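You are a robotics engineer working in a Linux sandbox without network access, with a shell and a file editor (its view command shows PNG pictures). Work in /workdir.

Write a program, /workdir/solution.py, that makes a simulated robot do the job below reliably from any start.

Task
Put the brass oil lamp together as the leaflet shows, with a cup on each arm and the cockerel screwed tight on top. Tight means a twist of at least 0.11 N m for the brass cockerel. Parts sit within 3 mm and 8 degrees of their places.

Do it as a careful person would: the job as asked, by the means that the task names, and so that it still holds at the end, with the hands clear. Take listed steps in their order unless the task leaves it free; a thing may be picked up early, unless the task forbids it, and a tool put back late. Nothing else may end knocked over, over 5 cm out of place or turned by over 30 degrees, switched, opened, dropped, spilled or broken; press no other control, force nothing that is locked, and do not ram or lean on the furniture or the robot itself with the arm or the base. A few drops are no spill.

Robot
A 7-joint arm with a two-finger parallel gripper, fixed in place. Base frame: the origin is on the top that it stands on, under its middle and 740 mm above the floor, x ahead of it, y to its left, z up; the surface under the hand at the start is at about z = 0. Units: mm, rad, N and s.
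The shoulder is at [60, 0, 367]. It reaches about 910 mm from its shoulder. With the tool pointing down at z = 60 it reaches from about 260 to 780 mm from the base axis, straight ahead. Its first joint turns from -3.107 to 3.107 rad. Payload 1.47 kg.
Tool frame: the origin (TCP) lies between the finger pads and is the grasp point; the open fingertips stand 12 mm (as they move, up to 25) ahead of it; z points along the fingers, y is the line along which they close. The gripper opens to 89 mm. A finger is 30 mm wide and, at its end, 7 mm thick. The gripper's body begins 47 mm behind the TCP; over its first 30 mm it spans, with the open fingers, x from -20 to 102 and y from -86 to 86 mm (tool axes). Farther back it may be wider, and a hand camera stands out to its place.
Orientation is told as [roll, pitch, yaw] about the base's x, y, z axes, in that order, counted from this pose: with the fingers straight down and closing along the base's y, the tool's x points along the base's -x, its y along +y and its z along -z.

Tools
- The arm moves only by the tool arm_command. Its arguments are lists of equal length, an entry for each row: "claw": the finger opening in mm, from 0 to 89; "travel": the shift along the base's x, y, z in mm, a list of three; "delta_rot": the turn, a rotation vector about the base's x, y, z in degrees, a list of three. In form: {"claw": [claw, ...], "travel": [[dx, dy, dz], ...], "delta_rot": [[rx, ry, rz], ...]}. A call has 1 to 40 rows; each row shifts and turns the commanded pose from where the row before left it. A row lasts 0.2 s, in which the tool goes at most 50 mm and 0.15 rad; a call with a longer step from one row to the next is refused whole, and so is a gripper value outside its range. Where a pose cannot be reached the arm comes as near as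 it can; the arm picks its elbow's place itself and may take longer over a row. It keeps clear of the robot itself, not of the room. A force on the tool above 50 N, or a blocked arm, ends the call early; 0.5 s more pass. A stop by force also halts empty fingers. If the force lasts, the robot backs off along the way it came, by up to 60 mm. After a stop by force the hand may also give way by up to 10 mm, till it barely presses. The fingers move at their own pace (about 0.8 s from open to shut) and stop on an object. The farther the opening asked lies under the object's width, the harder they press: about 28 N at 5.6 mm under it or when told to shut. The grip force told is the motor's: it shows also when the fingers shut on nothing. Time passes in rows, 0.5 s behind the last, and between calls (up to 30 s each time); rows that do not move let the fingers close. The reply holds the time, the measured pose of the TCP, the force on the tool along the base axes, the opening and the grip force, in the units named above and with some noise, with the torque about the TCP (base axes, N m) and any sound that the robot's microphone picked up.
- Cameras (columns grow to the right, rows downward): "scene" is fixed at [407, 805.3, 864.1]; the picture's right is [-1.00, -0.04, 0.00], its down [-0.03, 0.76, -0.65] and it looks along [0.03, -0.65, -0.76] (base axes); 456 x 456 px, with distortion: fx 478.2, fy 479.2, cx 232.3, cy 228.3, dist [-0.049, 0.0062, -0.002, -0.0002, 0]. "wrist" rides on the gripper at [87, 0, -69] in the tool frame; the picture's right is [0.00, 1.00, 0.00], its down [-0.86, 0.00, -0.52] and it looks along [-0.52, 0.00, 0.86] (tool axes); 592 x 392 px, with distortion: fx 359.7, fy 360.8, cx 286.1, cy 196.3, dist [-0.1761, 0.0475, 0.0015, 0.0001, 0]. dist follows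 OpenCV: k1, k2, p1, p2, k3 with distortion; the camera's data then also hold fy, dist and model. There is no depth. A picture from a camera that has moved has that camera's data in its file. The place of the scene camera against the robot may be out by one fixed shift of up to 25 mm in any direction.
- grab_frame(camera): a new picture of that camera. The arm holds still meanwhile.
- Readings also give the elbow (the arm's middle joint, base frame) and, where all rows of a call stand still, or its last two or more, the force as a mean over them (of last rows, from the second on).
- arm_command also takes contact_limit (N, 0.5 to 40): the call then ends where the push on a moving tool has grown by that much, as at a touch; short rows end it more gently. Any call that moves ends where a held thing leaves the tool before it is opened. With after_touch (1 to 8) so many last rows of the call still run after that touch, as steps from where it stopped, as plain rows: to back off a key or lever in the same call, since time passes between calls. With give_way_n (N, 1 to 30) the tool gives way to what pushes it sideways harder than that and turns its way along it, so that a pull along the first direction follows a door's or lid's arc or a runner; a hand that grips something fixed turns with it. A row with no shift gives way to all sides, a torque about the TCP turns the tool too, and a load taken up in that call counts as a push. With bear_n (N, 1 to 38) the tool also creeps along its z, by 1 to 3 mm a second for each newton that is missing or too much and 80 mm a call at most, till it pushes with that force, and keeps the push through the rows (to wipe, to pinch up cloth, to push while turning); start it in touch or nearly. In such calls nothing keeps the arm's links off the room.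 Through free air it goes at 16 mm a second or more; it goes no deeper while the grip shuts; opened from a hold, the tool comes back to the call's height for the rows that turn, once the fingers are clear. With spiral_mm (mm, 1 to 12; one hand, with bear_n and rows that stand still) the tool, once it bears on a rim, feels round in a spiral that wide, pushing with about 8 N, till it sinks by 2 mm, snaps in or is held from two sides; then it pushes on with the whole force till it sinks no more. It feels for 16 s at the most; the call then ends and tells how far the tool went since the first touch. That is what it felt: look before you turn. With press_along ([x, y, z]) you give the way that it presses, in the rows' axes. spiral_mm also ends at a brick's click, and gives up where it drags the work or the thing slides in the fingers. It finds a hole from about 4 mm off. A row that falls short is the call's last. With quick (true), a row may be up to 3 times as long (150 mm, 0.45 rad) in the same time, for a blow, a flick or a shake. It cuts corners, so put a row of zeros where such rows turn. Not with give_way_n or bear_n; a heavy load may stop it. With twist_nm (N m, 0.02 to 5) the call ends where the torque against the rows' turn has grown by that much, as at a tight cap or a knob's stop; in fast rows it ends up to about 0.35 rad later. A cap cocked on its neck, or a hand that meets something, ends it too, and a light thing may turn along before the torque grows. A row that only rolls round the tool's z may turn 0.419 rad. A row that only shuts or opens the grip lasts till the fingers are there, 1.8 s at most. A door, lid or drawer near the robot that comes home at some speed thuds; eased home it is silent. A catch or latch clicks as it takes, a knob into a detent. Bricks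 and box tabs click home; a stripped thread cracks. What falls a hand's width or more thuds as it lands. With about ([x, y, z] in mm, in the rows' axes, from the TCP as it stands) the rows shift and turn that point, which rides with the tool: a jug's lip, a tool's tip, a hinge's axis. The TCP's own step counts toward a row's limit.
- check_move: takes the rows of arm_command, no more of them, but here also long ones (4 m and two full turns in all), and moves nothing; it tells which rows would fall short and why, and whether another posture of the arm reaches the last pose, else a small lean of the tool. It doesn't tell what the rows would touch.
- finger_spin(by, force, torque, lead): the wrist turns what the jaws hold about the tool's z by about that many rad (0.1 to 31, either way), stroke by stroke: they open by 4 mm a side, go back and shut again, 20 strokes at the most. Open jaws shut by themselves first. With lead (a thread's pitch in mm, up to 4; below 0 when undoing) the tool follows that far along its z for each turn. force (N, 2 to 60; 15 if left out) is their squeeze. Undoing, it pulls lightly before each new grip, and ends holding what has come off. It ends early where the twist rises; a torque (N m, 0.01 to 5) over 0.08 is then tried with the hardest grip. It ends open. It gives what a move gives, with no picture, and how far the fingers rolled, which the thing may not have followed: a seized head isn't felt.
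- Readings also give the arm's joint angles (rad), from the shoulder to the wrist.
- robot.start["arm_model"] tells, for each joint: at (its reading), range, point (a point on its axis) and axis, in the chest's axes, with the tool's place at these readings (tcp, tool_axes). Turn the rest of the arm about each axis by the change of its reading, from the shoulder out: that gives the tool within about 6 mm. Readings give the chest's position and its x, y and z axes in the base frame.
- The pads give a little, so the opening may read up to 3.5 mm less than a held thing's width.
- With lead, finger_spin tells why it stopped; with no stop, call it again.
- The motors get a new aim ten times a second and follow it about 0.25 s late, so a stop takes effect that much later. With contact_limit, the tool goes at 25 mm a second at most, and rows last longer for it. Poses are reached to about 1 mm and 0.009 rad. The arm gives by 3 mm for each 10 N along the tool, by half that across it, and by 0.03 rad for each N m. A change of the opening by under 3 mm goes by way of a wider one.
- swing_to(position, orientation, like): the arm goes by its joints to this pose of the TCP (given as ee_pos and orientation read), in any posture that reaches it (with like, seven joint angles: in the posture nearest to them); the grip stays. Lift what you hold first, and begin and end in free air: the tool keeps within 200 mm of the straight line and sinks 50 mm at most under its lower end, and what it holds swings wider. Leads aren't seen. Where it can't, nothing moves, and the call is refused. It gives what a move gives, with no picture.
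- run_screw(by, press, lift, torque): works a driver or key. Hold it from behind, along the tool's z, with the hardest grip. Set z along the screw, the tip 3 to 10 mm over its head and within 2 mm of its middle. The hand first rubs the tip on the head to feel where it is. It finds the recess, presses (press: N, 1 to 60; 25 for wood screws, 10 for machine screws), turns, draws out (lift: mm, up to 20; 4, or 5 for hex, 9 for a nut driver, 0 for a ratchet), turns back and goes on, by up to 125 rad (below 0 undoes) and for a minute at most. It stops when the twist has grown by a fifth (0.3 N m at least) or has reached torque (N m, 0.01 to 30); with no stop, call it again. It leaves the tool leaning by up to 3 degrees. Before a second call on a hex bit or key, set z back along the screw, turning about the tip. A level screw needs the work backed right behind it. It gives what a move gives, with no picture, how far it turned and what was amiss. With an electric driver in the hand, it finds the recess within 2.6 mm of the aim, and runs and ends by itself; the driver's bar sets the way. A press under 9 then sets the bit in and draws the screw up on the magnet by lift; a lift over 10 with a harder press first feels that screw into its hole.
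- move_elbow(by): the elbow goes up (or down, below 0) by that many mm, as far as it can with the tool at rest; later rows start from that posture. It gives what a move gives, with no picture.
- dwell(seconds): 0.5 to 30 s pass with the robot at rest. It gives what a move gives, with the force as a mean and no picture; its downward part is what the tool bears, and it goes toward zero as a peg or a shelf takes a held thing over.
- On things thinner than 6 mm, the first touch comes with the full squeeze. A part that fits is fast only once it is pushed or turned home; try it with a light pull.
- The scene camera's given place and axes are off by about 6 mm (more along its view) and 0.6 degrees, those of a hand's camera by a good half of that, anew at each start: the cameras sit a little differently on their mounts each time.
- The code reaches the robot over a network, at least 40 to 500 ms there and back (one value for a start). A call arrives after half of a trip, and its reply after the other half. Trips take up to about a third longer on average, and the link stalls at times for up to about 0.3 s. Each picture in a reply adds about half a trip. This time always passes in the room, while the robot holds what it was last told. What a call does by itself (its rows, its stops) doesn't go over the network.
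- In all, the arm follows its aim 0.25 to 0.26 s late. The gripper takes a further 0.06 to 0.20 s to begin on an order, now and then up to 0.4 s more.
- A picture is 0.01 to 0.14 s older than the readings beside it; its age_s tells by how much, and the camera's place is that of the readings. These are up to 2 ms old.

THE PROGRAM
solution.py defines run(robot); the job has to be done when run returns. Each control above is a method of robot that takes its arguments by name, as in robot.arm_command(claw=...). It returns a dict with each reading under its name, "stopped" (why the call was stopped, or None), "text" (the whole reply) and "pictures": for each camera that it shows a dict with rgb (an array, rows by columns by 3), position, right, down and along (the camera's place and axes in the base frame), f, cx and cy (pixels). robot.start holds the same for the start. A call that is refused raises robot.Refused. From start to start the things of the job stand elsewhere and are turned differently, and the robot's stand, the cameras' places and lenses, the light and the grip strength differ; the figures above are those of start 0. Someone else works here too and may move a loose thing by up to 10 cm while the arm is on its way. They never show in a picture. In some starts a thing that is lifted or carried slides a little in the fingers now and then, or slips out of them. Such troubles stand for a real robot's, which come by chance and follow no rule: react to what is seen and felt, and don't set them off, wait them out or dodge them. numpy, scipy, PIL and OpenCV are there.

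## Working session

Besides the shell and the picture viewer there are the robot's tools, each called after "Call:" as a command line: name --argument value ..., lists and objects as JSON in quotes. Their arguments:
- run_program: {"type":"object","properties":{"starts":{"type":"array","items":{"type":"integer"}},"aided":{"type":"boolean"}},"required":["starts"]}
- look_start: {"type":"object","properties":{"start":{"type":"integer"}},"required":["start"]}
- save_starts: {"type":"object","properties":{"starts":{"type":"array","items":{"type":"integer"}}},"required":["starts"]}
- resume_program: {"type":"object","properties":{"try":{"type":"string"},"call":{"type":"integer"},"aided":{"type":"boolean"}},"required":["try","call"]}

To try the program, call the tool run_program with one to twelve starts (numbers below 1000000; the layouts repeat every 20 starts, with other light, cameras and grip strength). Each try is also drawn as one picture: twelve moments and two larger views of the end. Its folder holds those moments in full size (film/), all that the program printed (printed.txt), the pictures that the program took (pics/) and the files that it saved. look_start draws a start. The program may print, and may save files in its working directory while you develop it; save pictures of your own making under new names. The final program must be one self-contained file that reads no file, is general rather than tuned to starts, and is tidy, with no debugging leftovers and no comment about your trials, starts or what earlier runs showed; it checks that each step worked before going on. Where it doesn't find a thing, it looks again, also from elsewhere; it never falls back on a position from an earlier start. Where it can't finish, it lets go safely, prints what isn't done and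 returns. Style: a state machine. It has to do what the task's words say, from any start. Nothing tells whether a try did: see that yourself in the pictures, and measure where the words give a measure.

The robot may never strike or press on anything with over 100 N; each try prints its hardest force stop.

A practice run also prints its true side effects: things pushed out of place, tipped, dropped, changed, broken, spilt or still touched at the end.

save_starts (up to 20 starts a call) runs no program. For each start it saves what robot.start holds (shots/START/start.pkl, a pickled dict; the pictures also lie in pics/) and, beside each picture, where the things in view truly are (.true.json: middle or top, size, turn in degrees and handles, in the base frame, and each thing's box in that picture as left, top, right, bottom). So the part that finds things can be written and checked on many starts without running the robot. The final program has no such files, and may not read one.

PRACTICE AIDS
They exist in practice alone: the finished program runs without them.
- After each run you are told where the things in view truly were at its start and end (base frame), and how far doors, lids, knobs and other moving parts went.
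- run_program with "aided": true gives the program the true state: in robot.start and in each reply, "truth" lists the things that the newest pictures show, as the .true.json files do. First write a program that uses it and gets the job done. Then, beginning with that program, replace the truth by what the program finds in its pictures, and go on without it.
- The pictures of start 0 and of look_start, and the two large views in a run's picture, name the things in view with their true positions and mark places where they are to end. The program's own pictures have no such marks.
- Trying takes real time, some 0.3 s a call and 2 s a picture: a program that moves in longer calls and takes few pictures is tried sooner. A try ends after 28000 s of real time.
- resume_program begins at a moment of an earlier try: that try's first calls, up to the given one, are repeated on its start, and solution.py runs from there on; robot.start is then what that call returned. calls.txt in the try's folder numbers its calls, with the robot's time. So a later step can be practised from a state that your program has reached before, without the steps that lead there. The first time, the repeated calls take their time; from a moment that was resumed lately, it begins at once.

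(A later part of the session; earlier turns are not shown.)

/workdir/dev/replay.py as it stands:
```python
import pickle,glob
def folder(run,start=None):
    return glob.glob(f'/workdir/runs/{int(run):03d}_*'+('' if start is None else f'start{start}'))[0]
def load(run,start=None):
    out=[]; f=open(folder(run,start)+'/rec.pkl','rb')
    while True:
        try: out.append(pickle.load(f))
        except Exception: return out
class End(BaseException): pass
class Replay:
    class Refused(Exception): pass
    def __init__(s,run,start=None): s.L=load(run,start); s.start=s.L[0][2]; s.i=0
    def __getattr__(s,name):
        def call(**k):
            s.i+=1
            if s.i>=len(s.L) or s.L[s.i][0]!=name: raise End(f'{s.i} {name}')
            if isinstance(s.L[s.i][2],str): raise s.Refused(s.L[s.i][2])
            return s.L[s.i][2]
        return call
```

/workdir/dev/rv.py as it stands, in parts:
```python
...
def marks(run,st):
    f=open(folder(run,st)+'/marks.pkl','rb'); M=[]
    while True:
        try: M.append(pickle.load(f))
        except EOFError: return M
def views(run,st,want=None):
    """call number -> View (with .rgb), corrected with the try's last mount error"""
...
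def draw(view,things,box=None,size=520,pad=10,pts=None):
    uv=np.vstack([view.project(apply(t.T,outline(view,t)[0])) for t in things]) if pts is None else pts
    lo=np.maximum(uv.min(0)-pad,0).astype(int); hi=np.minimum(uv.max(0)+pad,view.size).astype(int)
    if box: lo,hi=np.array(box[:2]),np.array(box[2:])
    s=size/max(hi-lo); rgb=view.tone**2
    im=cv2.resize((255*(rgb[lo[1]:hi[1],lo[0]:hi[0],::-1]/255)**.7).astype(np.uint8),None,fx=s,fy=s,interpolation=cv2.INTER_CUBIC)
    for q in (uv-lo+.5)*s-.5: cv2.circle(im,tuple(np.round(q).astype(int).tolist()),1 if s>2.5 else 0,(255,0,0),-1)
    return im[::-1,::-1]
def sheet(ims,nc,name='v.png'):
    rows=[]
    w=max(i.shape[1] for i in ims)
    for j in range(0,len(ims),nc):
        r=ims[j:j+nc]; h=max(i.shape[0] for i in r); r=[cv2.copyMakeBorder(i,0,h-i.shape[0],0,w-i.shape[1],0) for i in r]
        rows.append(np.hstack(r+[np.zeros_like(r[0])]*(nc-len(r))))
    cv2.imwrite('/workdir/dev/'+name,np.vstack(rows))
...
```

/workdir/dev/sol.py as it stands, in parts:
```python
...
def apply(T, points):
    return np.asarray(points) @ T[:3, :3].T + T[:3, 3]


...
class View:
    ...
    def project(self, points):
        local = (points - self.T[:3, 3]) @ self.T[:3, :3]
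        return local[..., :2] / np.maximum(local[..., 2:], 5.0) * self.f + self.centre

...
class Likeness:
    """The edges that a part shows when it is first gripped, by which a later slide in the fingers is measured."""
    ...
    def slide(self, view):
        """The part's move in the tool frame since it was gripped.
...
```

Call:
run_program --starts '[35,36,39,20,22,23,27,30,33,34]'

```text
start 35: the program ran to its end; ended at 693 s after 338 calls; force stops 0; side effects: none; picture: runs/017_start35/film.png
truly, at the start (base frame, mm): lamp foot middle [521.0, 31.0, 102.0], turned -56.0 degrees; drip pan middle [608.0, 163.0, 11.0], turned -135.0 degrees; tall column middle [344.0, 96.0, 33.0], turned -154.0 degrees; three-armed branch middle [327.0, -136.0, 13.0], turned 1.0 degrees; oil cup middle [842.0, 213.0, 17.0], turned 71.0 degrees; oil cup middle [425.0, 111.0, 17.0], turned -145.0 degrees; oil cup middle [661.0, 292.0, 17.0], turned 14.0 degrees; round bead middle [429.0, -58.0, 18.0], turned -138.0 degrees; brass cockerel middle [249.0, -2.0, 34.0], turned 134.0 degrees
truly, at the end (base frame, mm): lamp foot middle [521.0, 32.0, 102.0], turned -56.0 degrees; drip pan middle [522.0, 32.0, 51.0], turned -165.0 degrees; tall column middle [521.0, 31.0, 95.0], turned -134.0 degrees; three-armed branch middle [522.0, 47.0, 141.0], turned 0.0 degrees; oil cup middle [577.0, 0.0, 155.0], turned 167.0 degrees; oil cup middle [467.0, 0.0, 155.0], turned -20.0 degrees; oil cup middle [522.0, 95.0, 155.0], turned 134.0 degrees; round bead middle [522.0, 32.0, 172.0], turned -142.0 degrees; brass cockerel middle [521.0, 31.0, 224.0], turned 58.0 degrees; leaflet middle [662.0, -120.0, 133.0], turned -135.0 degrees
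The lamp is assembled.

start 36: the program ran to its end; ended at 621 s after 316 calls; force stops 0; side effects: none; picture: runs/017_start36/film.png
truly, at the start (base frame, mm): lamp foot middle [247.0, -331.0, 102.0], turned 149.0 degrees; drip pan middle [230.0, -133.0, 11.0], turned 6.0 degrees; tall column middle [51.0, -361.0, 33.0], turned 41.0 degrees; three-armed branch middle [300.0, -589.0, 13.0], turned 3.0 degrees; oil cup middle [367.0, -48.0, 17.0], turned -166.0 degrees; oil cup middle [-15.0, -164.0, 17.0], turned -22.0 degrees; oil cup middle [308.0, 132.0, 17.0], turned -141.0 degrees; round bead middle [123.0, -285.0, 18.0], turned 89.0 degrees; brass cockerel middle [165.0, -480.0, 34.0], turned 1.0 degrees; leaflet middle [495.0, -333.0, 133.0], turned -90.0 degrees
truly, at the end (base frame, mm): lamp foot middle [247.0, -331.0, 102.0], turned 149.0 degrees; drip pan middle [247.0, -331.0, 51.0], turned 29.0 degrees; tall column middle [247.0, -331.0, 95.0], turned 87.0 degrees; three-armed branch middle [258.0, -320.0, 141.0], turned -47.0 degrees; oil cup middle [261.0, -393.0, 155.0], turned 102.0 degrees; oil cup middle [185.0, -313.0, 155.0], turned -75.0 degrees; oil cup middle [293.0, -286.0, 155.0], turned -99.0 degrees; round bead middle [247.0, -331.0, 172.0], turned 86.0 degrees; brass cockerel middle [246.0, -331.0, 224.0], turned 13.0 degrees; leaflet middle [495.0, -333.0, 133.0], turned -90.0 degrees
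The lamp is assembled.

start 39: the program ran to its end; ended at 590 s after 245 calls; force stops 0; side effects: none; picture: runs/017_start39/film.png
truly, at the start (base frame, mm): lamp foot middle [448.0, 291.0, 102.0], turned 169.0 degrees; drip pan middle [185.0, 336.0, 11.0], turned 4.0 degrees; tall column middle [506.0, 181.0, 33.0], turned 165.0 degrees; three-armed branch middle [639.0, 259.0, 13.0], turned 9.0 degrees; oil cup middle [302.0, 123.0, 17.0], turned 22.0 degrees; oil cup middle [-51.0, 291.0, 17.0], turned -126.0 degrees; oil cup middle [26.0, 307.0, 17.0], turned 93.0 degrees; round bead middle [201.0, 117.0, 18.0], turned 96.0 degrees; brass cockerel middle [638.0, 125.0, 34.0], turned 27.0 degrees; leaflet middle [391.0, 528.0, 133.0], turned 2.0 degrees
truly, at the end (base frame, mm): lamp foot middle [448.0, 291.0, 102.0], turned 169.0 degrees; drip pan middle [185.0, 336.0, 11.0], turned 4.0 degrees; tall column middle [506.0, 181.0, 33.0], turned 165.0 degrees; three-armed branch middle [639.0, 259.0, 13.0], turned 9.0 degrees; oil cup middle [302.0, 123.0, 17.0], turned 22.0 degrees; oil cup middle [-51.0, 291.0, 17.0], turned -126.0 degrees; oil cup middle [26.0, 307.0, 17.0], turned 93.0 degrees; round bead middle [201.0, 117.0, 18.0], turned 96.0 degrees; brass cockerel middle [638.0, 125.0, 34.0], turned 27.0 degrees; leaflet middle [391.0, 528.0, 133.0], turned 2.0 degrees
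Looking for the foot.
Looking for the foot.
Looking for the foot.
Looking for the foot.
Looking for the foot.
Looking for the foot.
Looking for the foot.
Looking for the foot.
Looking for the foot.
Looking for the foot.
Looking for the foot.
Looking for the foot.
Looking for the foot.
Looking for the foot.
Looking for the foot.
Not on the lamp: pan, column, branch, bead, cockerel, cup, cup, cup.
The cockerel is not screwed tight.

start 20: the program ran to its end; ended at 700 s after 331 calls; force stops 0; side effects: none; picture: runs/017_start20/film.png
truly, at the start (base frame, mm): lamp foot middle [400.0, 88.0, 102.0], turned 104.0 degrees; drip pan middle [523.0, 231.0, 11.0], turned 47.0 degrees; tall column middle [601.0, 126.0, 33.0], turned 163.0 degrees; three-armed branch middle [251.0, -61.0, 13.0], turned -41.0 degrees; oil cup middle [697.0, 349.0, 17.0], turned 46.0 degrees; oil cup middle [527.0, 13.0, 17.0], turned -149.0 degrees; oil cup middle [353.0, 331.0, 17.0], turned 155.0 degrees; round bead middle [287.0, -232.0, 18.0], turned -165.0 degrees; brass cockerel middle [282.0, 173.0, 34.0], turned 57.0 degrees; leaflet middle [614.0, -100.0, 133.0], turned -135.0 degrees
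truly, at the end (base frame, mm): lamp foot middle [401.0, 89.0, 102.0], turned 104.0 degrees; drip pan middle [401.0, 89.0, 51.0], turned 8.0 degrees; tall column middle [401.0, 89.0, 95.0], turned 130.0 degrees; three-armed branch middle [417.0, 93.0, 141.0], turned -76.0 degrees; oil cup middle [463.0, 105.0, 155.0], turned 137.0 degrees; oil cup middle [384.0, 28.0, 155.0], turned -128.0 degrees; oil cup middle [357.0, 135.0, 155.0], turned 143.0 degrees; round bead middle [401.0, 89.0, 172.0], turned -110.0 degrees; brass cockerel middle [400.0, 88.0, 224.0], turned 44.0 degrees
The lamp is assembled.

start 22: the program ran to its end; ended at 668 s after 354 calls; force stops 0; side effects: none; picture: runs/017_start22/film.png
truly, at the start (base frame, mm): lamp foot middle [300.0, -131.0, 102.0], turned 17.0 degrees; drip pan middle [451.0, -318.0, 11.0], turned -25.0 degrees; tall column middle [260.0, -308.0, 33.0], turned -121.0 degrees; three-armed branch middle [52.0, -253.0, 13.0], turned 172.0 degrees; oil cup middle [617.0, -290.0, 17.0], turned 24.0 degrees; oil cup middle [470.0, -77.0, 17.0], turned -18.0 degrees; oil cup middle [775.0, -314.0, 17.0], turned -145.0 degrees; round bead middle [328.0, -304.0, 18.0], turned -105.0 degrees; brass cockerel middle [273.0, -386.0, 34.0], turned -97.0 degrees
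truly, at the end (base frame, mm): lamp foot middle [301.0, -131.0, 102.0], turned 17.0 degrees; drip pan middle [301.0, -132.0, 51.0], turned -72.0 degrees; tall column middle [300.0, -131.0, 95.0], turned -129.0 degrees; three-armed branch middle [292.0, -145.0, 141.0], turned 152.0 degrees; oil cup middle [269.0, -188.0, 155.0], turned -81.0 degrees; oil cup middle [267.0, -77.0, 155.0], turned 127.0 degrees; oil cup middle [363.0, -130.0, 155.0], turned 1.0 degrees; round bead middle [300.0, -131.0, 172.0], turned -70.0 degrees; brass cockerel middle [301.0, -130.0, 224.0], turned -92.0 degrees
Looking for the pan.
The lamp is assembled.

start 23: the program ran to its end; ended at 797 s after 388 calls; force stops 0; side effects: none; picture: runs/017_start23/film.png
truly, at the start (base frame, mm): lamp foot middle [301.0, -336.0, 102.0], turned -170.0 degrees; drip pan middle [298.0, -143.0, 11.0], turned -135.0 degrees; tall column middle [109.0, -268.0, 33.0], turned -176.0 degrees; three-armed branch middle [330.0, -628.0, 13.0], turned 166.0 degrees; oil cup middle [232.0, -481.0, 17.0], turned 1.0 degrees; oil cup middle [111.0, -148.0, 17.0], turned 79.0 degrees; oil cup middle [215.0, -2.0, 17.0], turned 164.0 degrees; round bead middle [177.0, -556.0, 18.0], turned 158.0 degrees; brass cockerel middle [154.0, -658.0, 34.0], turned -126.0 degrees
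truly, at the end (base frame, mm): lamp foot middle [301.0, -336.0, 102.0], turned -170.0 degrees; drip pan middle [300.0, -337.0, 51.0], turned 152.0 degrees; tall column middle [300.0, -337.0, 95.0], turned 175.0 degrees; three-armed branch middle [312.0, -348.0, 141.0], turned -140.0 degrees; oil cup middle [342.0, -386.0, 155.0], turned 70.0 degrees; oil cup middle [238.0, -347.0, 155.0], turned 9.0 degrees; oil cup middle [323.0, -277.0, 155.0], turned -29.0 degrees; round bead middle [301.0, -337.0, 172.0], turned -156.0 degrees; brass cockerel middle [301.0, -335.0, 224.0], turned -122.0 degrees; leaflet middle [533.0, -328.0, 133.0], turned -90.0 degrees
Looking for the pan.
The branch slipped from the fingers.
Looking for the branch.
The cup slipped from the fingers.
Looking for the cup.
The lamp is assembled.

start 27: the program ran to its end; ended at 848 s after 344 calls; force stops 0; side effects: none; picture: runs/017_start27/film.png
truly, at the start (base frame, mm): lamp foot middle [409.0, 169.0, 102.0], turned -147.0 degrees; drip pan middle [645.0, 190.0, 11.0], turned -142.0 degrees; tall column middle [530.0, 32.0, 33.0], turned 5.0 degrees; three-armed branch middle [351.0, -106.0, 13.0], turned -130.0 degrees; oil cup middle [538.0, 279.0, 17.0], turned 157.0 degrees; oil cup middle [681.0, 352.0, 17.0], turned -56.0 degrees; oil cup middle [822.0, 342.0, 17.0], turned -126.0 degrees; round bead middle [377.0, 36.0, 18.0], turned -149.0 degrees; brass cockerel middle [291.0, 93.0, 34.0], turned -133.0 degrees; leaflet middle [648.0, -104.0, 133.0], turned -130.0 degrees
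truly, at the end (base frame, mm): lamp foot middle [409.0, 170.0, 102.0], turned -147.0 degrees; drip pan middle [409.0, 170.0, 51.0], turned 169.0 degrees; tall column middle [409.0, 169.0, 95.0], turned 20.0 degrees; three-armed branch middle [420.0, 181.0, 141.0], turned -45.0 degrees; oil cup middle [346.0, 186.0, 155.0], turned -158.0 degrees; oil cup middle [425.0, 108.0, 155.0], turned 1.0 degrees; oil cup middle [454.0, 215.0, 155.0], turned 41.0 degrees; round bead middle [409.0, 170.0, 172.0], turned -154.0 degrees; brass cockerel middle [410.0, 171.0, 224.0], turned -110.0 degrees
The lamp is assembled.

start 30: the program ran to its end; ended at 478 s after 173 calls; force stops 0; side effects: none; picture: runs/017_start30/film.png
truly, at the start (base frame, mm): lamp foot middle [284.0, 50.0, 102.0], turned -101.0 degrees; drip pan middle [640.0, 173.0, 11.0], turned 114.0 degrees; tall column middle [399.0, -23.0, 33.0], turned 2.0 degrees; three-armed branch middle [290.0, -250.0, 13.0], turned -72.0 degrees; oil cup middle [743.0, 426.0, 17.0], turned -146.0 degrees; oil cup middle [600.0, 341.0, 17.0], turned 18.0 degrees; oil cup middle [442.0, 214.0, 17.0], turned 55.0 degrees; round bead middle [462.0, -4.0, 18.0], turned 134.0 degrees; brass cockerel middle [159.0, -198.0, 34.0], turned -161.0 degrees; leaflet middle [665.0, -112.0, 133.0], turned -135.0 degrees
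truly, at the end (base frame, mm): lamp foot middle [285.0, 47.0, 102.0], turned -100.0 degrees; drip pan middle [286.0, 47.0, 51.0], turned 54.0 degrees; tall column middle [284.0, 47.0, 95.0], turned -26.0 degrees; three-armed branch middle [290.0, -250.0, 13.0], turned -72.0 degrees; oil cup middle [743.0, 426.0, 17.0], turned -146.0 degrees; oil cup middle [600.0, 341.0, 17.0], turned 18.0 degrees; oil cup middle [442.0, 214.0, 17.0], turned 55.0 degrees; round bead middle [462.0, -4.0, 18.0], turned 134.0 degrees; brass cockerel middle [159.0, -198.0, 34.0], turned -161.0 degrees; orange t-shirt middle [-31.0, -365.0, 24.0]; folded teal t-shirt middle [134.0, -576.0, 31.0], turned -134.0 degrees; folded yellow t-shirt middle [135.0, -573.0, 10.0], turned -136.0 degrees
Looking for the column.
Not found: column.
Not found: column.
Not on the lamp: column, branch, bead, cockerel, cup, cup, cup.
The cockerel is not screwed tight.

start 33: the program ran to its end; ended at 748 s after 348 calls; force stops 0; side effects: none; picture: runs/017_start33/film.png
truly, at the start (base frame, mm): lamp foot middle [515.0, 59.0, 102.0], turned 117.0 degrees; drip pan middle [685.0, 273.0, 11.0], turned -89.0 degrees; tall column middle [303.0, 144.0, 33.0], turned -67.0 degrees; three-armed branch middle [285.0, -31.0, 13.0], turned -136.0 degrees; oil cup middle [507.0, 386.0, 17.0], turned 78.0 degrees; oil cup middle [444.0, 189.0, 17.0], turned 128.0 degrees; oil cup middle [735.0, 438.0, 17.0], turned -140.0 degrees; round bead middle [361.0, 105.0, 18.0], turned -38.0 degrees; brass cockerel middle [420.0, -112.0, 34.0], turned 39.0 degrees; leaflet middle [676.0, -100.0, 133.0], turned -134.0 degrees
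truly, at the end (base frame, mm): lamp foot middle [515.0, 59.0, 102.0], turned 117.0 degrees; drip pan middle [515.0, 58.0, 51.0], turned -74.0 degrees; tall column middle [515.0, 59.0, 95.0], turned -65.0 degrees; three-armed branch middle [523.0, 72.0, 141.0], turned -29.0 degrees; oil cup middle [547.0, 115.0, 155.0], turned 17.0 degrees; oil cup middle [451.0, 58.0, 155.0], turned -89.0 degrees; oil cup middle [549.0, 3.0, 155.0], turned -84.0 degrees; round bead middle [515.0, 59.0, 172.0], turned -107.0 degrees; brass cockerel middle [514.0, 58.0, 224.0], turned 41.0 degrees; leaflet middle [676.0, -100.0, 133.0], turned -134.0 degrees
Looking for the cup.
The lamp is assembled.

start 34: the program ran to its end; ended at 693 s after 340 calls; force stops 0; side effects: none; picture: runs/017_start34/film.png
truly, at the start (base frame, mm): lamp foot middle [318.0, 202.0, 102.0], turned -11.0 degrees; drip pan middle [636.0, 239.0, 11.0], turned -131.0 degrees; tall column middle [488.0, 77.0, 33.0], turned -150.0 degrees; three-armed branch middle [235.0, -33.0, 13.0], turned -129.0 degrees; oil cup middle [514.0, 300.0, 17.0], turned 88.0 degrees; oil cup middle [525.0, 155.0, 17.0], turned 105.0 degrees; oil cup middle [672.0, 443.0, 17.0], turned -65.0 degrees; round bead middle [391.0, 14.0, 18.0], turned 96.0 degrees; brass cockerel middle [339.0, -125.0, 34.0], turned 118.0 degrees
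truly, at the end (base frame, mm): lamp foot middle [319.0, 203.0, 102.0], turned -11.0 degrees; drip pan middle [319.0, 203.0, 51.0], turned -179.0 degrees; tall column middle [319.0, 203.0, 95.0], turned -145.0 degrees; three-armed branch middle [320.0, 187.0, 141.0], turned -179.0 degrees; oil cup middle [265.0, 235.0, 155.0], turned 83.0 degrees; oil cup middle [321.0, 138.0, 155.0], turned 106.0 degrees; oil cup middle [375.0, 236.0, 155.0], turned 165.0 degrees; round bead middle [319.0, 203.0, 172.0], turned 116.0 degrees; brass cockerel middle [320.0, 202.0, 224.0], turned 143.0 degrees; leaflet middle [674.0, -54.0, 133.0], turned -136.0 degrees
Looking for the pan.
The lamp is assembled.
```

```bash
cd /workdir && head -42 runs/017_start39/log.txt | cut -c1-190; echo =====; awk '/MEASURE column/{f=1} f' runs/017_start30/log.txt | grep -v guess | cut -c1-150 | head -50
```

```text
[0] SURVEY  0.0
[13] leaflet [375.81 431.14] 6
[13]   guess foot [446.8  291.31   0.02] 0.0 0.86 [0.89] [1763.]
[13]   guess pan [444.72 296.21  -0.11] 0.0 0.81 [0.99] [2557.]
[13]   guess column [506.31 181.48   0.01] 0.0 0.86 [0.9] [643.]
[13]   guess foot [212.83 324.32   0.17] 0.0 0.75 [0.69] [1155.]
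[13]   guess cockerel [641.22 126.04   0.01] 0.0 0.79 [0.86] [309.]
[13]   guess cockerel [641.18 126.06   0.01] 0.0 0.79 [0.86] [309.]
[13]   guess bead [643.01 124.15  -0.02] 0.0 0.68 [0.56] [304.]
[13]   guess bead [643.28 124.15  -0.02] 0.0 0.68 [0.54] [307.]
[13]   guess cup [302.64 123.19   0.03] 0.0 0.79 [0.83] [328.]
[13]   guess cup [ 38.97 301.76   0.05] 0.0 0.74 [0.69] [187.]
[13]   guess bead [ 10.82 316.45  -0.  ] 0.0 0.65 [0.28] [191.]
[13]   guess cup [-47.54 288.59   0.02] 0.0 0.72 [0.63] [161.]
[13]   guess bead [-48.92 289.7    0.03] 0.0 0.64 [0.34] [182.]
[13]   guess bead [203.93 116.4    0.03] 0.0 0.69 [0.74] [319.]
[13]   guess branch [641.13 244.59   0.02] 0.0 0.6 [0.76] [1455.]
[13]   guess branch [641.14 244.6    0.02] 0.0 0.59 [0.77] [1457.]
[13] CHOOSE  21.2
[13] CALIBRATE  21.2
[21] [ 3.9  -2.31  9.2  -0.28  0.01  0.44] pan [442.91 297.33]; column [505.53 181.74]; foot [192.41 331.83]; cockerel [638.41 126.02]; cup [301.47 123.77]; cup [ 25.73 307.26]; cup [-51.04 
[21]   sees foot [0.06] [467.] [ 0.63 -2.62  1.81] 1.0
[21] SEARCH  56.4
[28]   guess cup [ 29.49 307.32   0.05] 0.0 0.77 [0.71] [255.]
[28]   guess cup [  8.87 292.28  11.02] 67.0 0.72 [0.5] [239.]
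[28]   guess cup [ 26.18 307.64  34.1 ] 180.0 0.71 [0.63] [251.]
[28]   guess foot [184.47 336.76   0.14] 0.0 0.77 [0.76] [1176.]
[28] CHOOSE  75.0
[28] CALIBRATE  75.0
[38] [ 2.25 -4.48  9.39 -0.54  0.2   0.34] pan [447.14 298.68]; column [505.27 182.37]; cockerel [638.52 127.16]; cup [301.8 124. ]; cup [-50.99 291.62]; bead [201.13 118.04]; branch [641.61
[38]   sees foot [0.24] [490.] [2.32 0.67 3.05] 3.8
[38] SEARCH  92.7
[45]   guess foot [184.21 337.91   0.14] 0.0 0.77 [0.74] [1202.]
[45]   guess cup [ 31.38 308.16   0.06] 0.0 0.75 [0.77] [263.]
[45]   guess cup [ 10.79 294.12  11.02] 67.0 0.71 [0.48] [264.]
[45]   guess cup [ 28.41 305.52  34.1 ] 180.0 0.7 [0.57] [273.]
[45] CHOOSE  109.5
[45] CALIBRATE  109.5
[53] [ 2.73 -3.32 11.02 -0.39  0.17  0.34] pan [447.8  298.25]; column [504.91 183.18]; cockerel [634.01 129.06]; cup [300.9  125.61]; cup [-49.54 291.43]; bead [201.25 118.98]; branch [637.
[53]   sees foot [0.06] [478.] [-0.87 -3.94  0.75] 3.6
[53] SEARCH  128.3
[60]   guess foot [183.88 337.73   0.14] 0.0 0.77 [0.76] [1204.]
=====
[52] MEASURE column 125.4
[56] [0.93] [398.8  -23.64   0.13] 0.1 0.1062095398528633
[56] PICK column 136.6
[58]   sees column [0.99] [342.] [-0.22 -0.39 -0.32] 0.1
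[58] [398.75 -23.64  -0.04] (28, 40) heading [-104.   40.] True [ 0.25  0.28  0.03  2.42 -0.73  0.99 -0.46]
[60] None [0.25 0.36 1.23]
[61]   sees column [0.88] [386.] [-0.06  0.08 -0.1 ] 0.1
[62] width 26.5 27.8 [0.1, 0.0, 0.0] [-0.05, -0.01, -0.02]
[65] in hand 26.5 [0. 0. 0.] [-0.  0.  0.] 0.59
[65] CARRY column 150.3
[67] over [284.48  50.37  62.  ] 26.5 -135.0 [ 0.41 -0.19  0.06  2.36 -0.2   1.64 -0.27]
[68] in hand 26.5 [ 1.23  4.55 -1.3 ] [ 1.4 -0.4  0. ] 0.25
[68]   sees foot [0.81] [97.] [ 0.29 -0.6  -0.48] 0.6
[68] LOWER column 155.9
[73]   stopped in row 5:  [  0.41  -0.8  143.22] [-0.4, -0.4, -3.2]
[74]   stopped in row 2:  [  0.21  -0.7  143.22] [-0.6, 0.0, -2.0]
[75] in hand 26.5 [-0.21 -0.79 -0.92] [-1.3  0.3 -0. ] 0.25
[76]   nudge [ -1.19  -1.91 143.02] [0.5, -0.7, 1.8] chest axes: [[1.0, 0.0, 0.0], [0.0, 1.0, 0.0], [0.0, 0.0, 1.0]]
[77]   stopped in row 2:  [ -1.49  -2.21 143.12] [-0.4, -0.1, -2.4]
[78] in hand 26.5 [-0.17 -0.63 -0.97] [-1.   0.3 -0. ] 0.27
[79]   nudge [ 0.77 -1.14 95.92] [-2.2, 1.3, -1.6] chest axes: [[1.0, 0.0, 0.0], [0.0, 1.0, 0.0], [0.0, 0.0, 1.0]]
[80]   stopped in row 9:  [ 1.08  4.02 59.52] [-2.6, 4.8, -4.5]
[81]   stopped in row 9:  [ 1.28  2.02 31.02] [-1.3, 2.2, -3.1]
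[82]   stopped in row 7:  [0.78 2.12 7.22] [0.0, 0.9, -4.2]
[83]   stopped in row 6:  [0.48 1.92 1.82] [0.0, 1.6, -3.7]
[83] RELEASE column 194.9
[86] VERIFY column 202.0
[90] lamp [0.75] [285.28  46.59  -0.47] [ 0.8  -3.78 -0.  ]
[90] column [0.91] [-0.6  -0.41 61.93] [-0.26 -0.32  7.16]
[96] column [0.85] [-0.65 -0.08 62.08] [-0.11 -0.05 -9.9 ]
[96] SEARCH column 214.6
[130] SURVEY column 307.8
[144] leaflet [604.37 -33.47] 6
[144] CHOOSE column 346.6
[144] SEARCH column 346.6
[171] GIVE_UP column 448.4
```

```bash
cd /workdir/dev && python3 - <<'E'
from rv import *
V,eye=views(17,30,range(62,79))
print(list(V))
M=marks(17,30); m=[m for m in M if m['n']>=68 and m['likeness']][0]
k=Likeness.__new__(Likeness); vars(k).update(m['likeness'])
ims=[]
for n in (63,65,68,75):
    v=V[n]; s=k.slide(v) if n>63 else np.eye(4)
    pts=v.project(apply(v.tool@s,k.points))
    ims.append(draw(v,[],box=[240,30,470,260],size=420,pts=pts))
for n in (63,65,68,75):
    ims.append(draw(V[n],[],box=[240,30,470,260],size=420,pts=np.zeros((1,2))))
sheet(ims,4)
E
```

```text
[63, 65, 68, 75, 78]
```

View /workdir/dev/v.png

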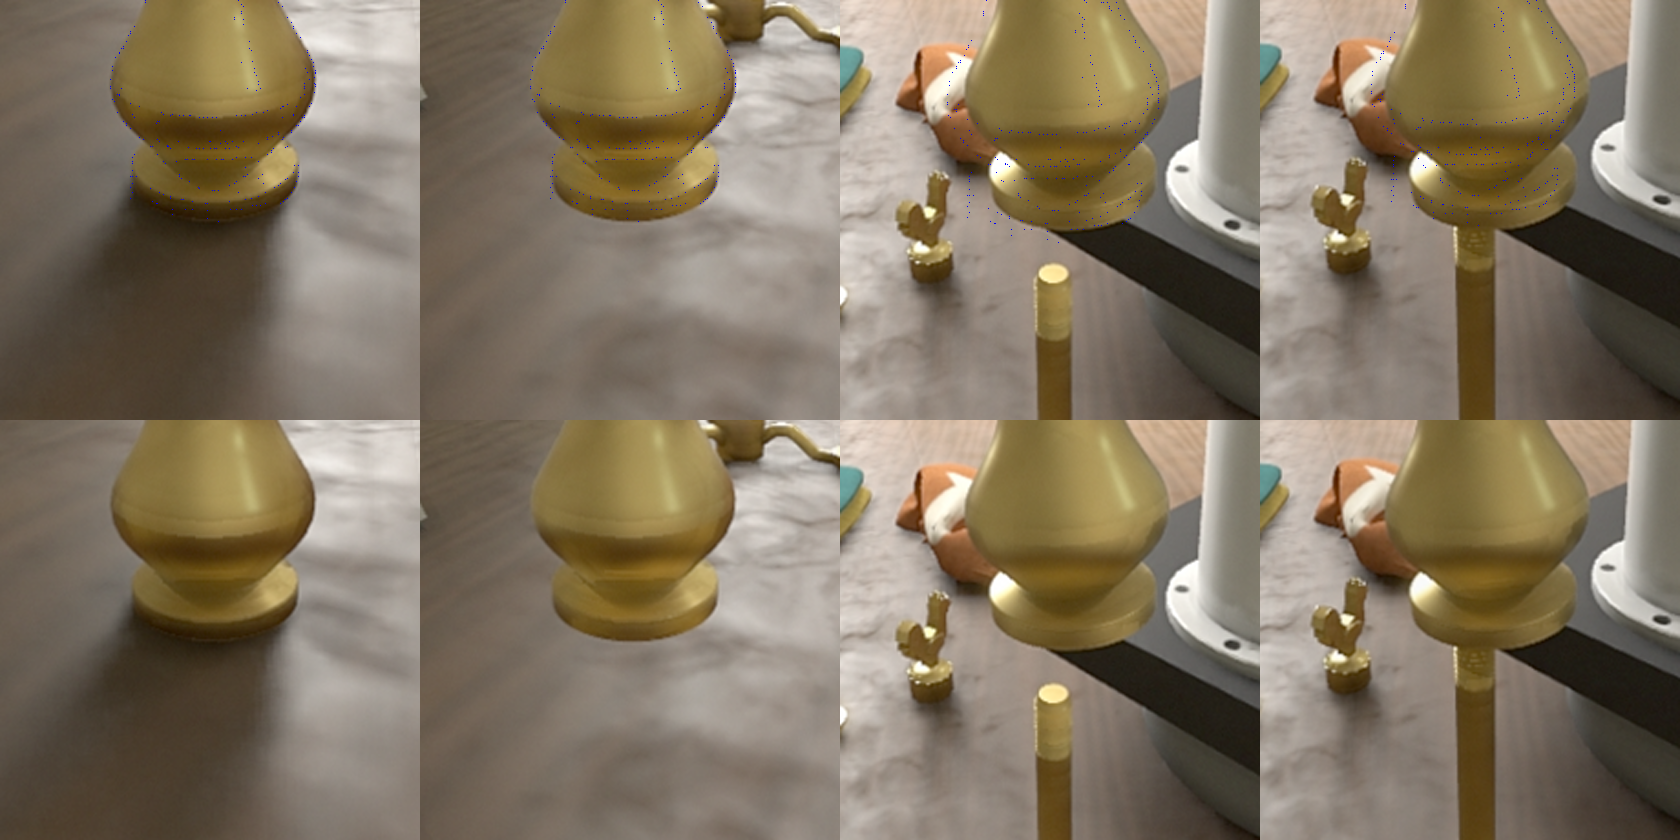

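```bash
cd /workdir && wc -l src/*.py && cat src/a_shapes.py
```

```text
  244 src/a_shapes.py
  441 src/b_vision.py
  359 src/c_arm.py
  683 src/d_job.py
 1727 total
"""Assembles the brass oil lamp: pan, column, branch and bead go down the rod of the foot,
the cockerel is screwed on top, and a cup goes on each arm.

Parts are found and measured by fitting their outlines in the hand camera's pictures.
Lengths are in mm, angles in rad; a pose is a 4 x 4 matrix in the base frame.
"""
import itertools
from collections import Counter
from contextlib import suppress
from copy import copy
from enum import Enum

import cv2
import numpy as np
from scipy.sparse.csgraph import dijkstra
from scipy.spatial import cKDTree
from scipy.spatial.transform import Rotation

UP = np.array([0.0, 0.0, 1.0])
FINGERS_DOWN = np.diag([-1.0, 1.0, -1.0])
deg = np.radians


class Trouble(Exception):
    """A step did not go as planned."""


class Slipped(Exception):
    """The part is no longer between the fingers."""


class NoWay(Trouble):
    """The arm has no clear way to where it should go."""


# ---------------------------------------------------------------- geometry

def pose(position=(0, 0, 0), turn=(0, 0, 0)):
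    T = np.eye(4)
    T[:3, :3] = Rotation.from_rotvec(turn).as_matrix()
    T[:3, 3] = position
    return T


def spin(angle):
    return pose(turn=angle * UP)


def raised(T, height):
    return pose(height * UP) @ T


def apply(T, points):
    return np.asarray(points) @ T[:3, :3].T + T[:3, 3]


def inverse(T):
    return np.linalg.inv(T)


def turn_between(A, B):
    """The rotation vector, in base axes, that takes the axes of A to those of B."""
    return Rotation.from_matrix(B[..., :3, :3] @ np.swapaxes(A[..., :3, :3], -1, -2)).as_rotvec()


def norm(v):
    return np.linalg.norm(v, axis=-1)


def wrap(angle):
    return (angle + np.pi) % (2 * np.pi) - np.pi


def bearing(v):
    return np.arctan2(v[1], v[0])


def lean(T):
    """How far the z axis of T is from the vertical."""
    return np.arccos(np.clip(T[2, 2], -1, 1))


def tool_pose(position, heading, tilt):
    """Fingers down, then swung forward by tilt; a positive tilt brings the camera lower."""
    T = pose(position) @ spin(heading) @ pose(turn=(0, -tilt, 0))
    T[:3, :3] = T[:3, :3] @ FINGERS_DOWN
    return T


def heading_of(T):
    return bearing(T[:2, 1]) - np.pi / 2


def tilt_of(T):
    return np.arctan2(-T[2, 0], -T[2, 2])


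def grid(*axes):
    return np.array(list(itertools.product(*axes)), float)


# ---------------------------------------------------------------- shapes, as lists of convex pieces

def turned(profile, sides=32, x=0.0):
    a = np.arange(sides) * 2 * np.pi / sides
    rings = [np.c_[x + r * np.cos(a), r * np.sin(a), np.full(sides, z)] for r, z in profile]
    return [np.vstack(pair) for pair in zip(rings, rings[1:])]


def tube(path, radius):
    a = np.arange(10) * 2 * np.pi / 10
    along = np.gradient(np.array(path, float), axis=0)
    along /= norm(along)[:, None]
    rings = [np.c_[x - dz * radius * np.cos(a), radius * np.sin(a), z + dx * radius * np.cos(a)]
             for (x, z), (dx, dz) in zip(path, along)]
    return [np.vstack(pair) for pair in zip(rings, rings[1:])]


def plate(corners, half):
    return np.array([(x, y, z) for y in (-half, half) for x, z in corners], float)


ROD_TOP = 205.0
PEG_RADIUS, PEG_FOOT, PEG_TOP = 64.0, 10.0, 21.5
ARM_ANGLES = np.arange(3) * 2 * np.pi / 3
BRANCH_ARM = (tube([(13, 12), (22, 17.5), (30, 17.5), (45, 6), (60, 5)], 3.8)
              + turned([(8.5, 1.5), (12.2, 9), (12.2, PEG_FOOT), (3.7, PEG_FOOT), (3.7, PEG_TOP)],
                       20, PEG_RADIUS))
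SHAPES = {
    "foot": turned([(62.1, 0), (62.3, 3.5), (56, 5), (55.4, 9.3), (50, 9.7), (42.8, 19.4), (30, 24), (16.5, 31.6),
                    (14.4, 35), (18.2, 40), (3.8, 40), (3.8, 202.5), (2.5, ROD_TOP)], 48),
    "pan": turned([(47, 0), (55, 3.5), (61.3, 12.1), (68.1, 13.4), (68.1, 14.3), (60, 14), (52, 5), (44, 3), (13, 3),
                   (13, 22)], 48),
    "column": turned([(16.2, 0), (16.3, 3.5), (10.5, 6.6), (18, 15.5), (19, 20.6), (16.1, 27.7), (11.1, 35.4),
                      (8.8, 52), (13.4, 54.8), (9.8, 58.2), (14.1, 62), (14.1, 66)]),
    "branch": turned([(13.7, 0), (13.7, 26)]) + [apply(spin(a), p) for a in ARM_ANGLES for p in BRANCH_ARM],
    "bead": turned([(14.1, 0), (14.1, 2.6), (8.8, 5.9), (15.2, 13), (17, 17.6), (15.6, 22), (8.3, 29.4), (14, 33.3),
                    (14.1, 36)]),
    "cockerel": turned([(14.8, 0), (14.8, 14.8), (12.5, 17.6), (3, 22)]) + [plate(p, 4.9) for p in (
        [(-3.8, 22), (4.1, 22), (4.3, 27.5), (-4.1, 27.5)],
        [(-4.1, 27.5), (4.3, 27.5), (11.9, 31.6), (16.2, 38.3), (-1, 42.5), (-14.3, 33)],
        [(16.2, 38.3), (16.3, 50.4), (5.5, 45.5), (-1, 42.5)],
        [(-1, 42.5), (-8.1, 46.5), (-20.5, 42), (-14.3, 33)],
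        [(-8.1, 46.5), (-20.5, 42), (-26.7, 56.8), (-18.7, 64.7), (-12.9, 62.3)],
        [(16.3, 50.4), (23.8, 58.4), (18.9, 64.1), (11.9, 67.5), (9.8, 61.3), (5.5, 45.5)])],
    "cup": turned([(11.9, 0), (11.8, 13.6), (18.8, 18.3), (21.7, 23.9), (23.1, 34)]),
}
PARTS = ["foot", "pan", "column", "branch", "bead", "cockerel", "cup", "cup", "cup"]
SEAT = {"pan": 40.0, "column": 62.0, "branch": 128.0, "bead": 154.0, "cockerel": 199.0}
# The turns that make a part look different, and those (about x and y) by which it can lie after a fall.
SPINS = {"branch": deg(np.arange(0, 120, 12)), "cockerel": deg(np.arange(0, 360, 15))}
RESTS = {"column": deg([(95, 0), (180, 0)]), "bead": deg([(80, 0)]), "cup": deg([(67, 0), (180, 0)]),
         "cockerel": deg([(101, 0), (-101, 0), (0, 81), (0, -78)])}
WAVY = {"pan": 1.3}
LEAFLET_WIDTH, LEAFLET_DEPTH, LEAFLET_HEIGHT = 424.0, 175.0, 265.0


def skin(pieces, spacing):
    """Points about so far apart all over a shape."""
    points = []
    for piece in pieces:
        half = len(piece) // 2
        loops = [np.vstack([np.linspace(a, b, int(norm(piece - np.roll(piece, 1, 0))[1:half].max() / spacing) + 2)
                            for a, b in zip(loop, np.roll(loop, -1, 0))]) for loop in (piece[:half], piece[half:])]
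        points.append(np.linspace(*loops, int(norm(loops[0] - loops[1]).max() / spacing) + 2).reshape(-1, 3))
    points = np.vstack(points)
    return points[np.unique(np.round(points / spacing), axis=0, return_index=True)[1]]


SKINS = {kind: skin(pieces, 6.0) for kind, pieces in SHAPES.items()}


class Thing:
    """A part and where it is: on the "table", in the "hand" or on the "lamp"."""

    def __init__(self, kind, T, where="table", pieces=None):
        self.kind, self.T, self.where = kind, T, where
        self.pieces = pieces or SHAPES[kind]
        points = np.vstack(SHAPES[kind])
        self.radius, self.height = norm(points[:, :2]).max(), points[:, 2].max()

    def at(self, T):
        return Thing(self.kind, T, self.where, self.pieces)

    @property
    def position(self):
        return self.T[:3, 3]

    @property
    def middle(self):
        return apply(self.T, (0, 0, min(self.height / 2, 34)))

    @property
    def corners(self):
        return apply(self.T, np.vstack(self.pieces))

    @property
    def upright(self):
        return lean(self.T) < 0.3

    @property
    def spins(self):
        return SPINS.get(self.kind, [0.0]) if abs(self.T[2, 2]) > 0.9 else SPINS["cockerel"]

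    def spun(self, angle):
        """Turned about the vertical through its middle."""
        return self.at(pose(self.middle) @ spin(angle) @ pose(-self.middle) @ self.T)

    def settle(self):
        """Rests it on the table, quite upright if it nearly is."""
        if self.upright:
            self.T = pose(self.position) @ spin(bearing(self.T[:2, 0]))
        self.T = raised(self.T, -self.corners[:, 2].min())
        return self


def fingertip(opening):
    """How far the fingertips stand ahead of the TCP."""
    return np.sqrt(66.0 ** 2 - (opening / 2 - 5.5) ** 2) - 41.0


def finger_boxes(opening):
    """Pads, their backs and the knuckles, as (low corner, high corner) in the tool frame."""
    y, z = opening / 2, fingertip(opening)
    one = np.array([[(-15, y, z - 49), (15, y + 7, z)],
                    [(-9, y + 7, z - 49), (9, y + 14, z - 6)],
                    [(-14, y + 2, z - 62), (14, y + 24, z - 40)]])
    return np.vstack([one, np.sort(one * [1, -1, 1], axis=1)])


def body_boxes(opening):
    """Links, housing, counterweight, camera with its stalk, and wrist."""
    y, z = 50 + 0.42 * opening, fingertip(opening) - 64
    return np.array([[(-8, -y, -85), (8, -opening / 2, z)], [(-8, opening / 2, -85), (8, y, z)],
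                     [(-25, -52, -90), (25, 52, -49)], [(-35, -50, -151), (35, 50, -90)],
                     [(-54, -18, -119), (-30, 18, -83)],
                     [(73, -14, -100), (101, 14, -65)], [(73, -14, -95), (110, 14, -78)],
                     [(30, -6, -130), (80, 6, -90)], [(-40, -45, -295), (40, 45, -151)]], float)


def box_corners(boxes):
    return boxes[:, grid((0, 1), (0, 1), (0, 1)).astype(int), np.arange(3)]
```

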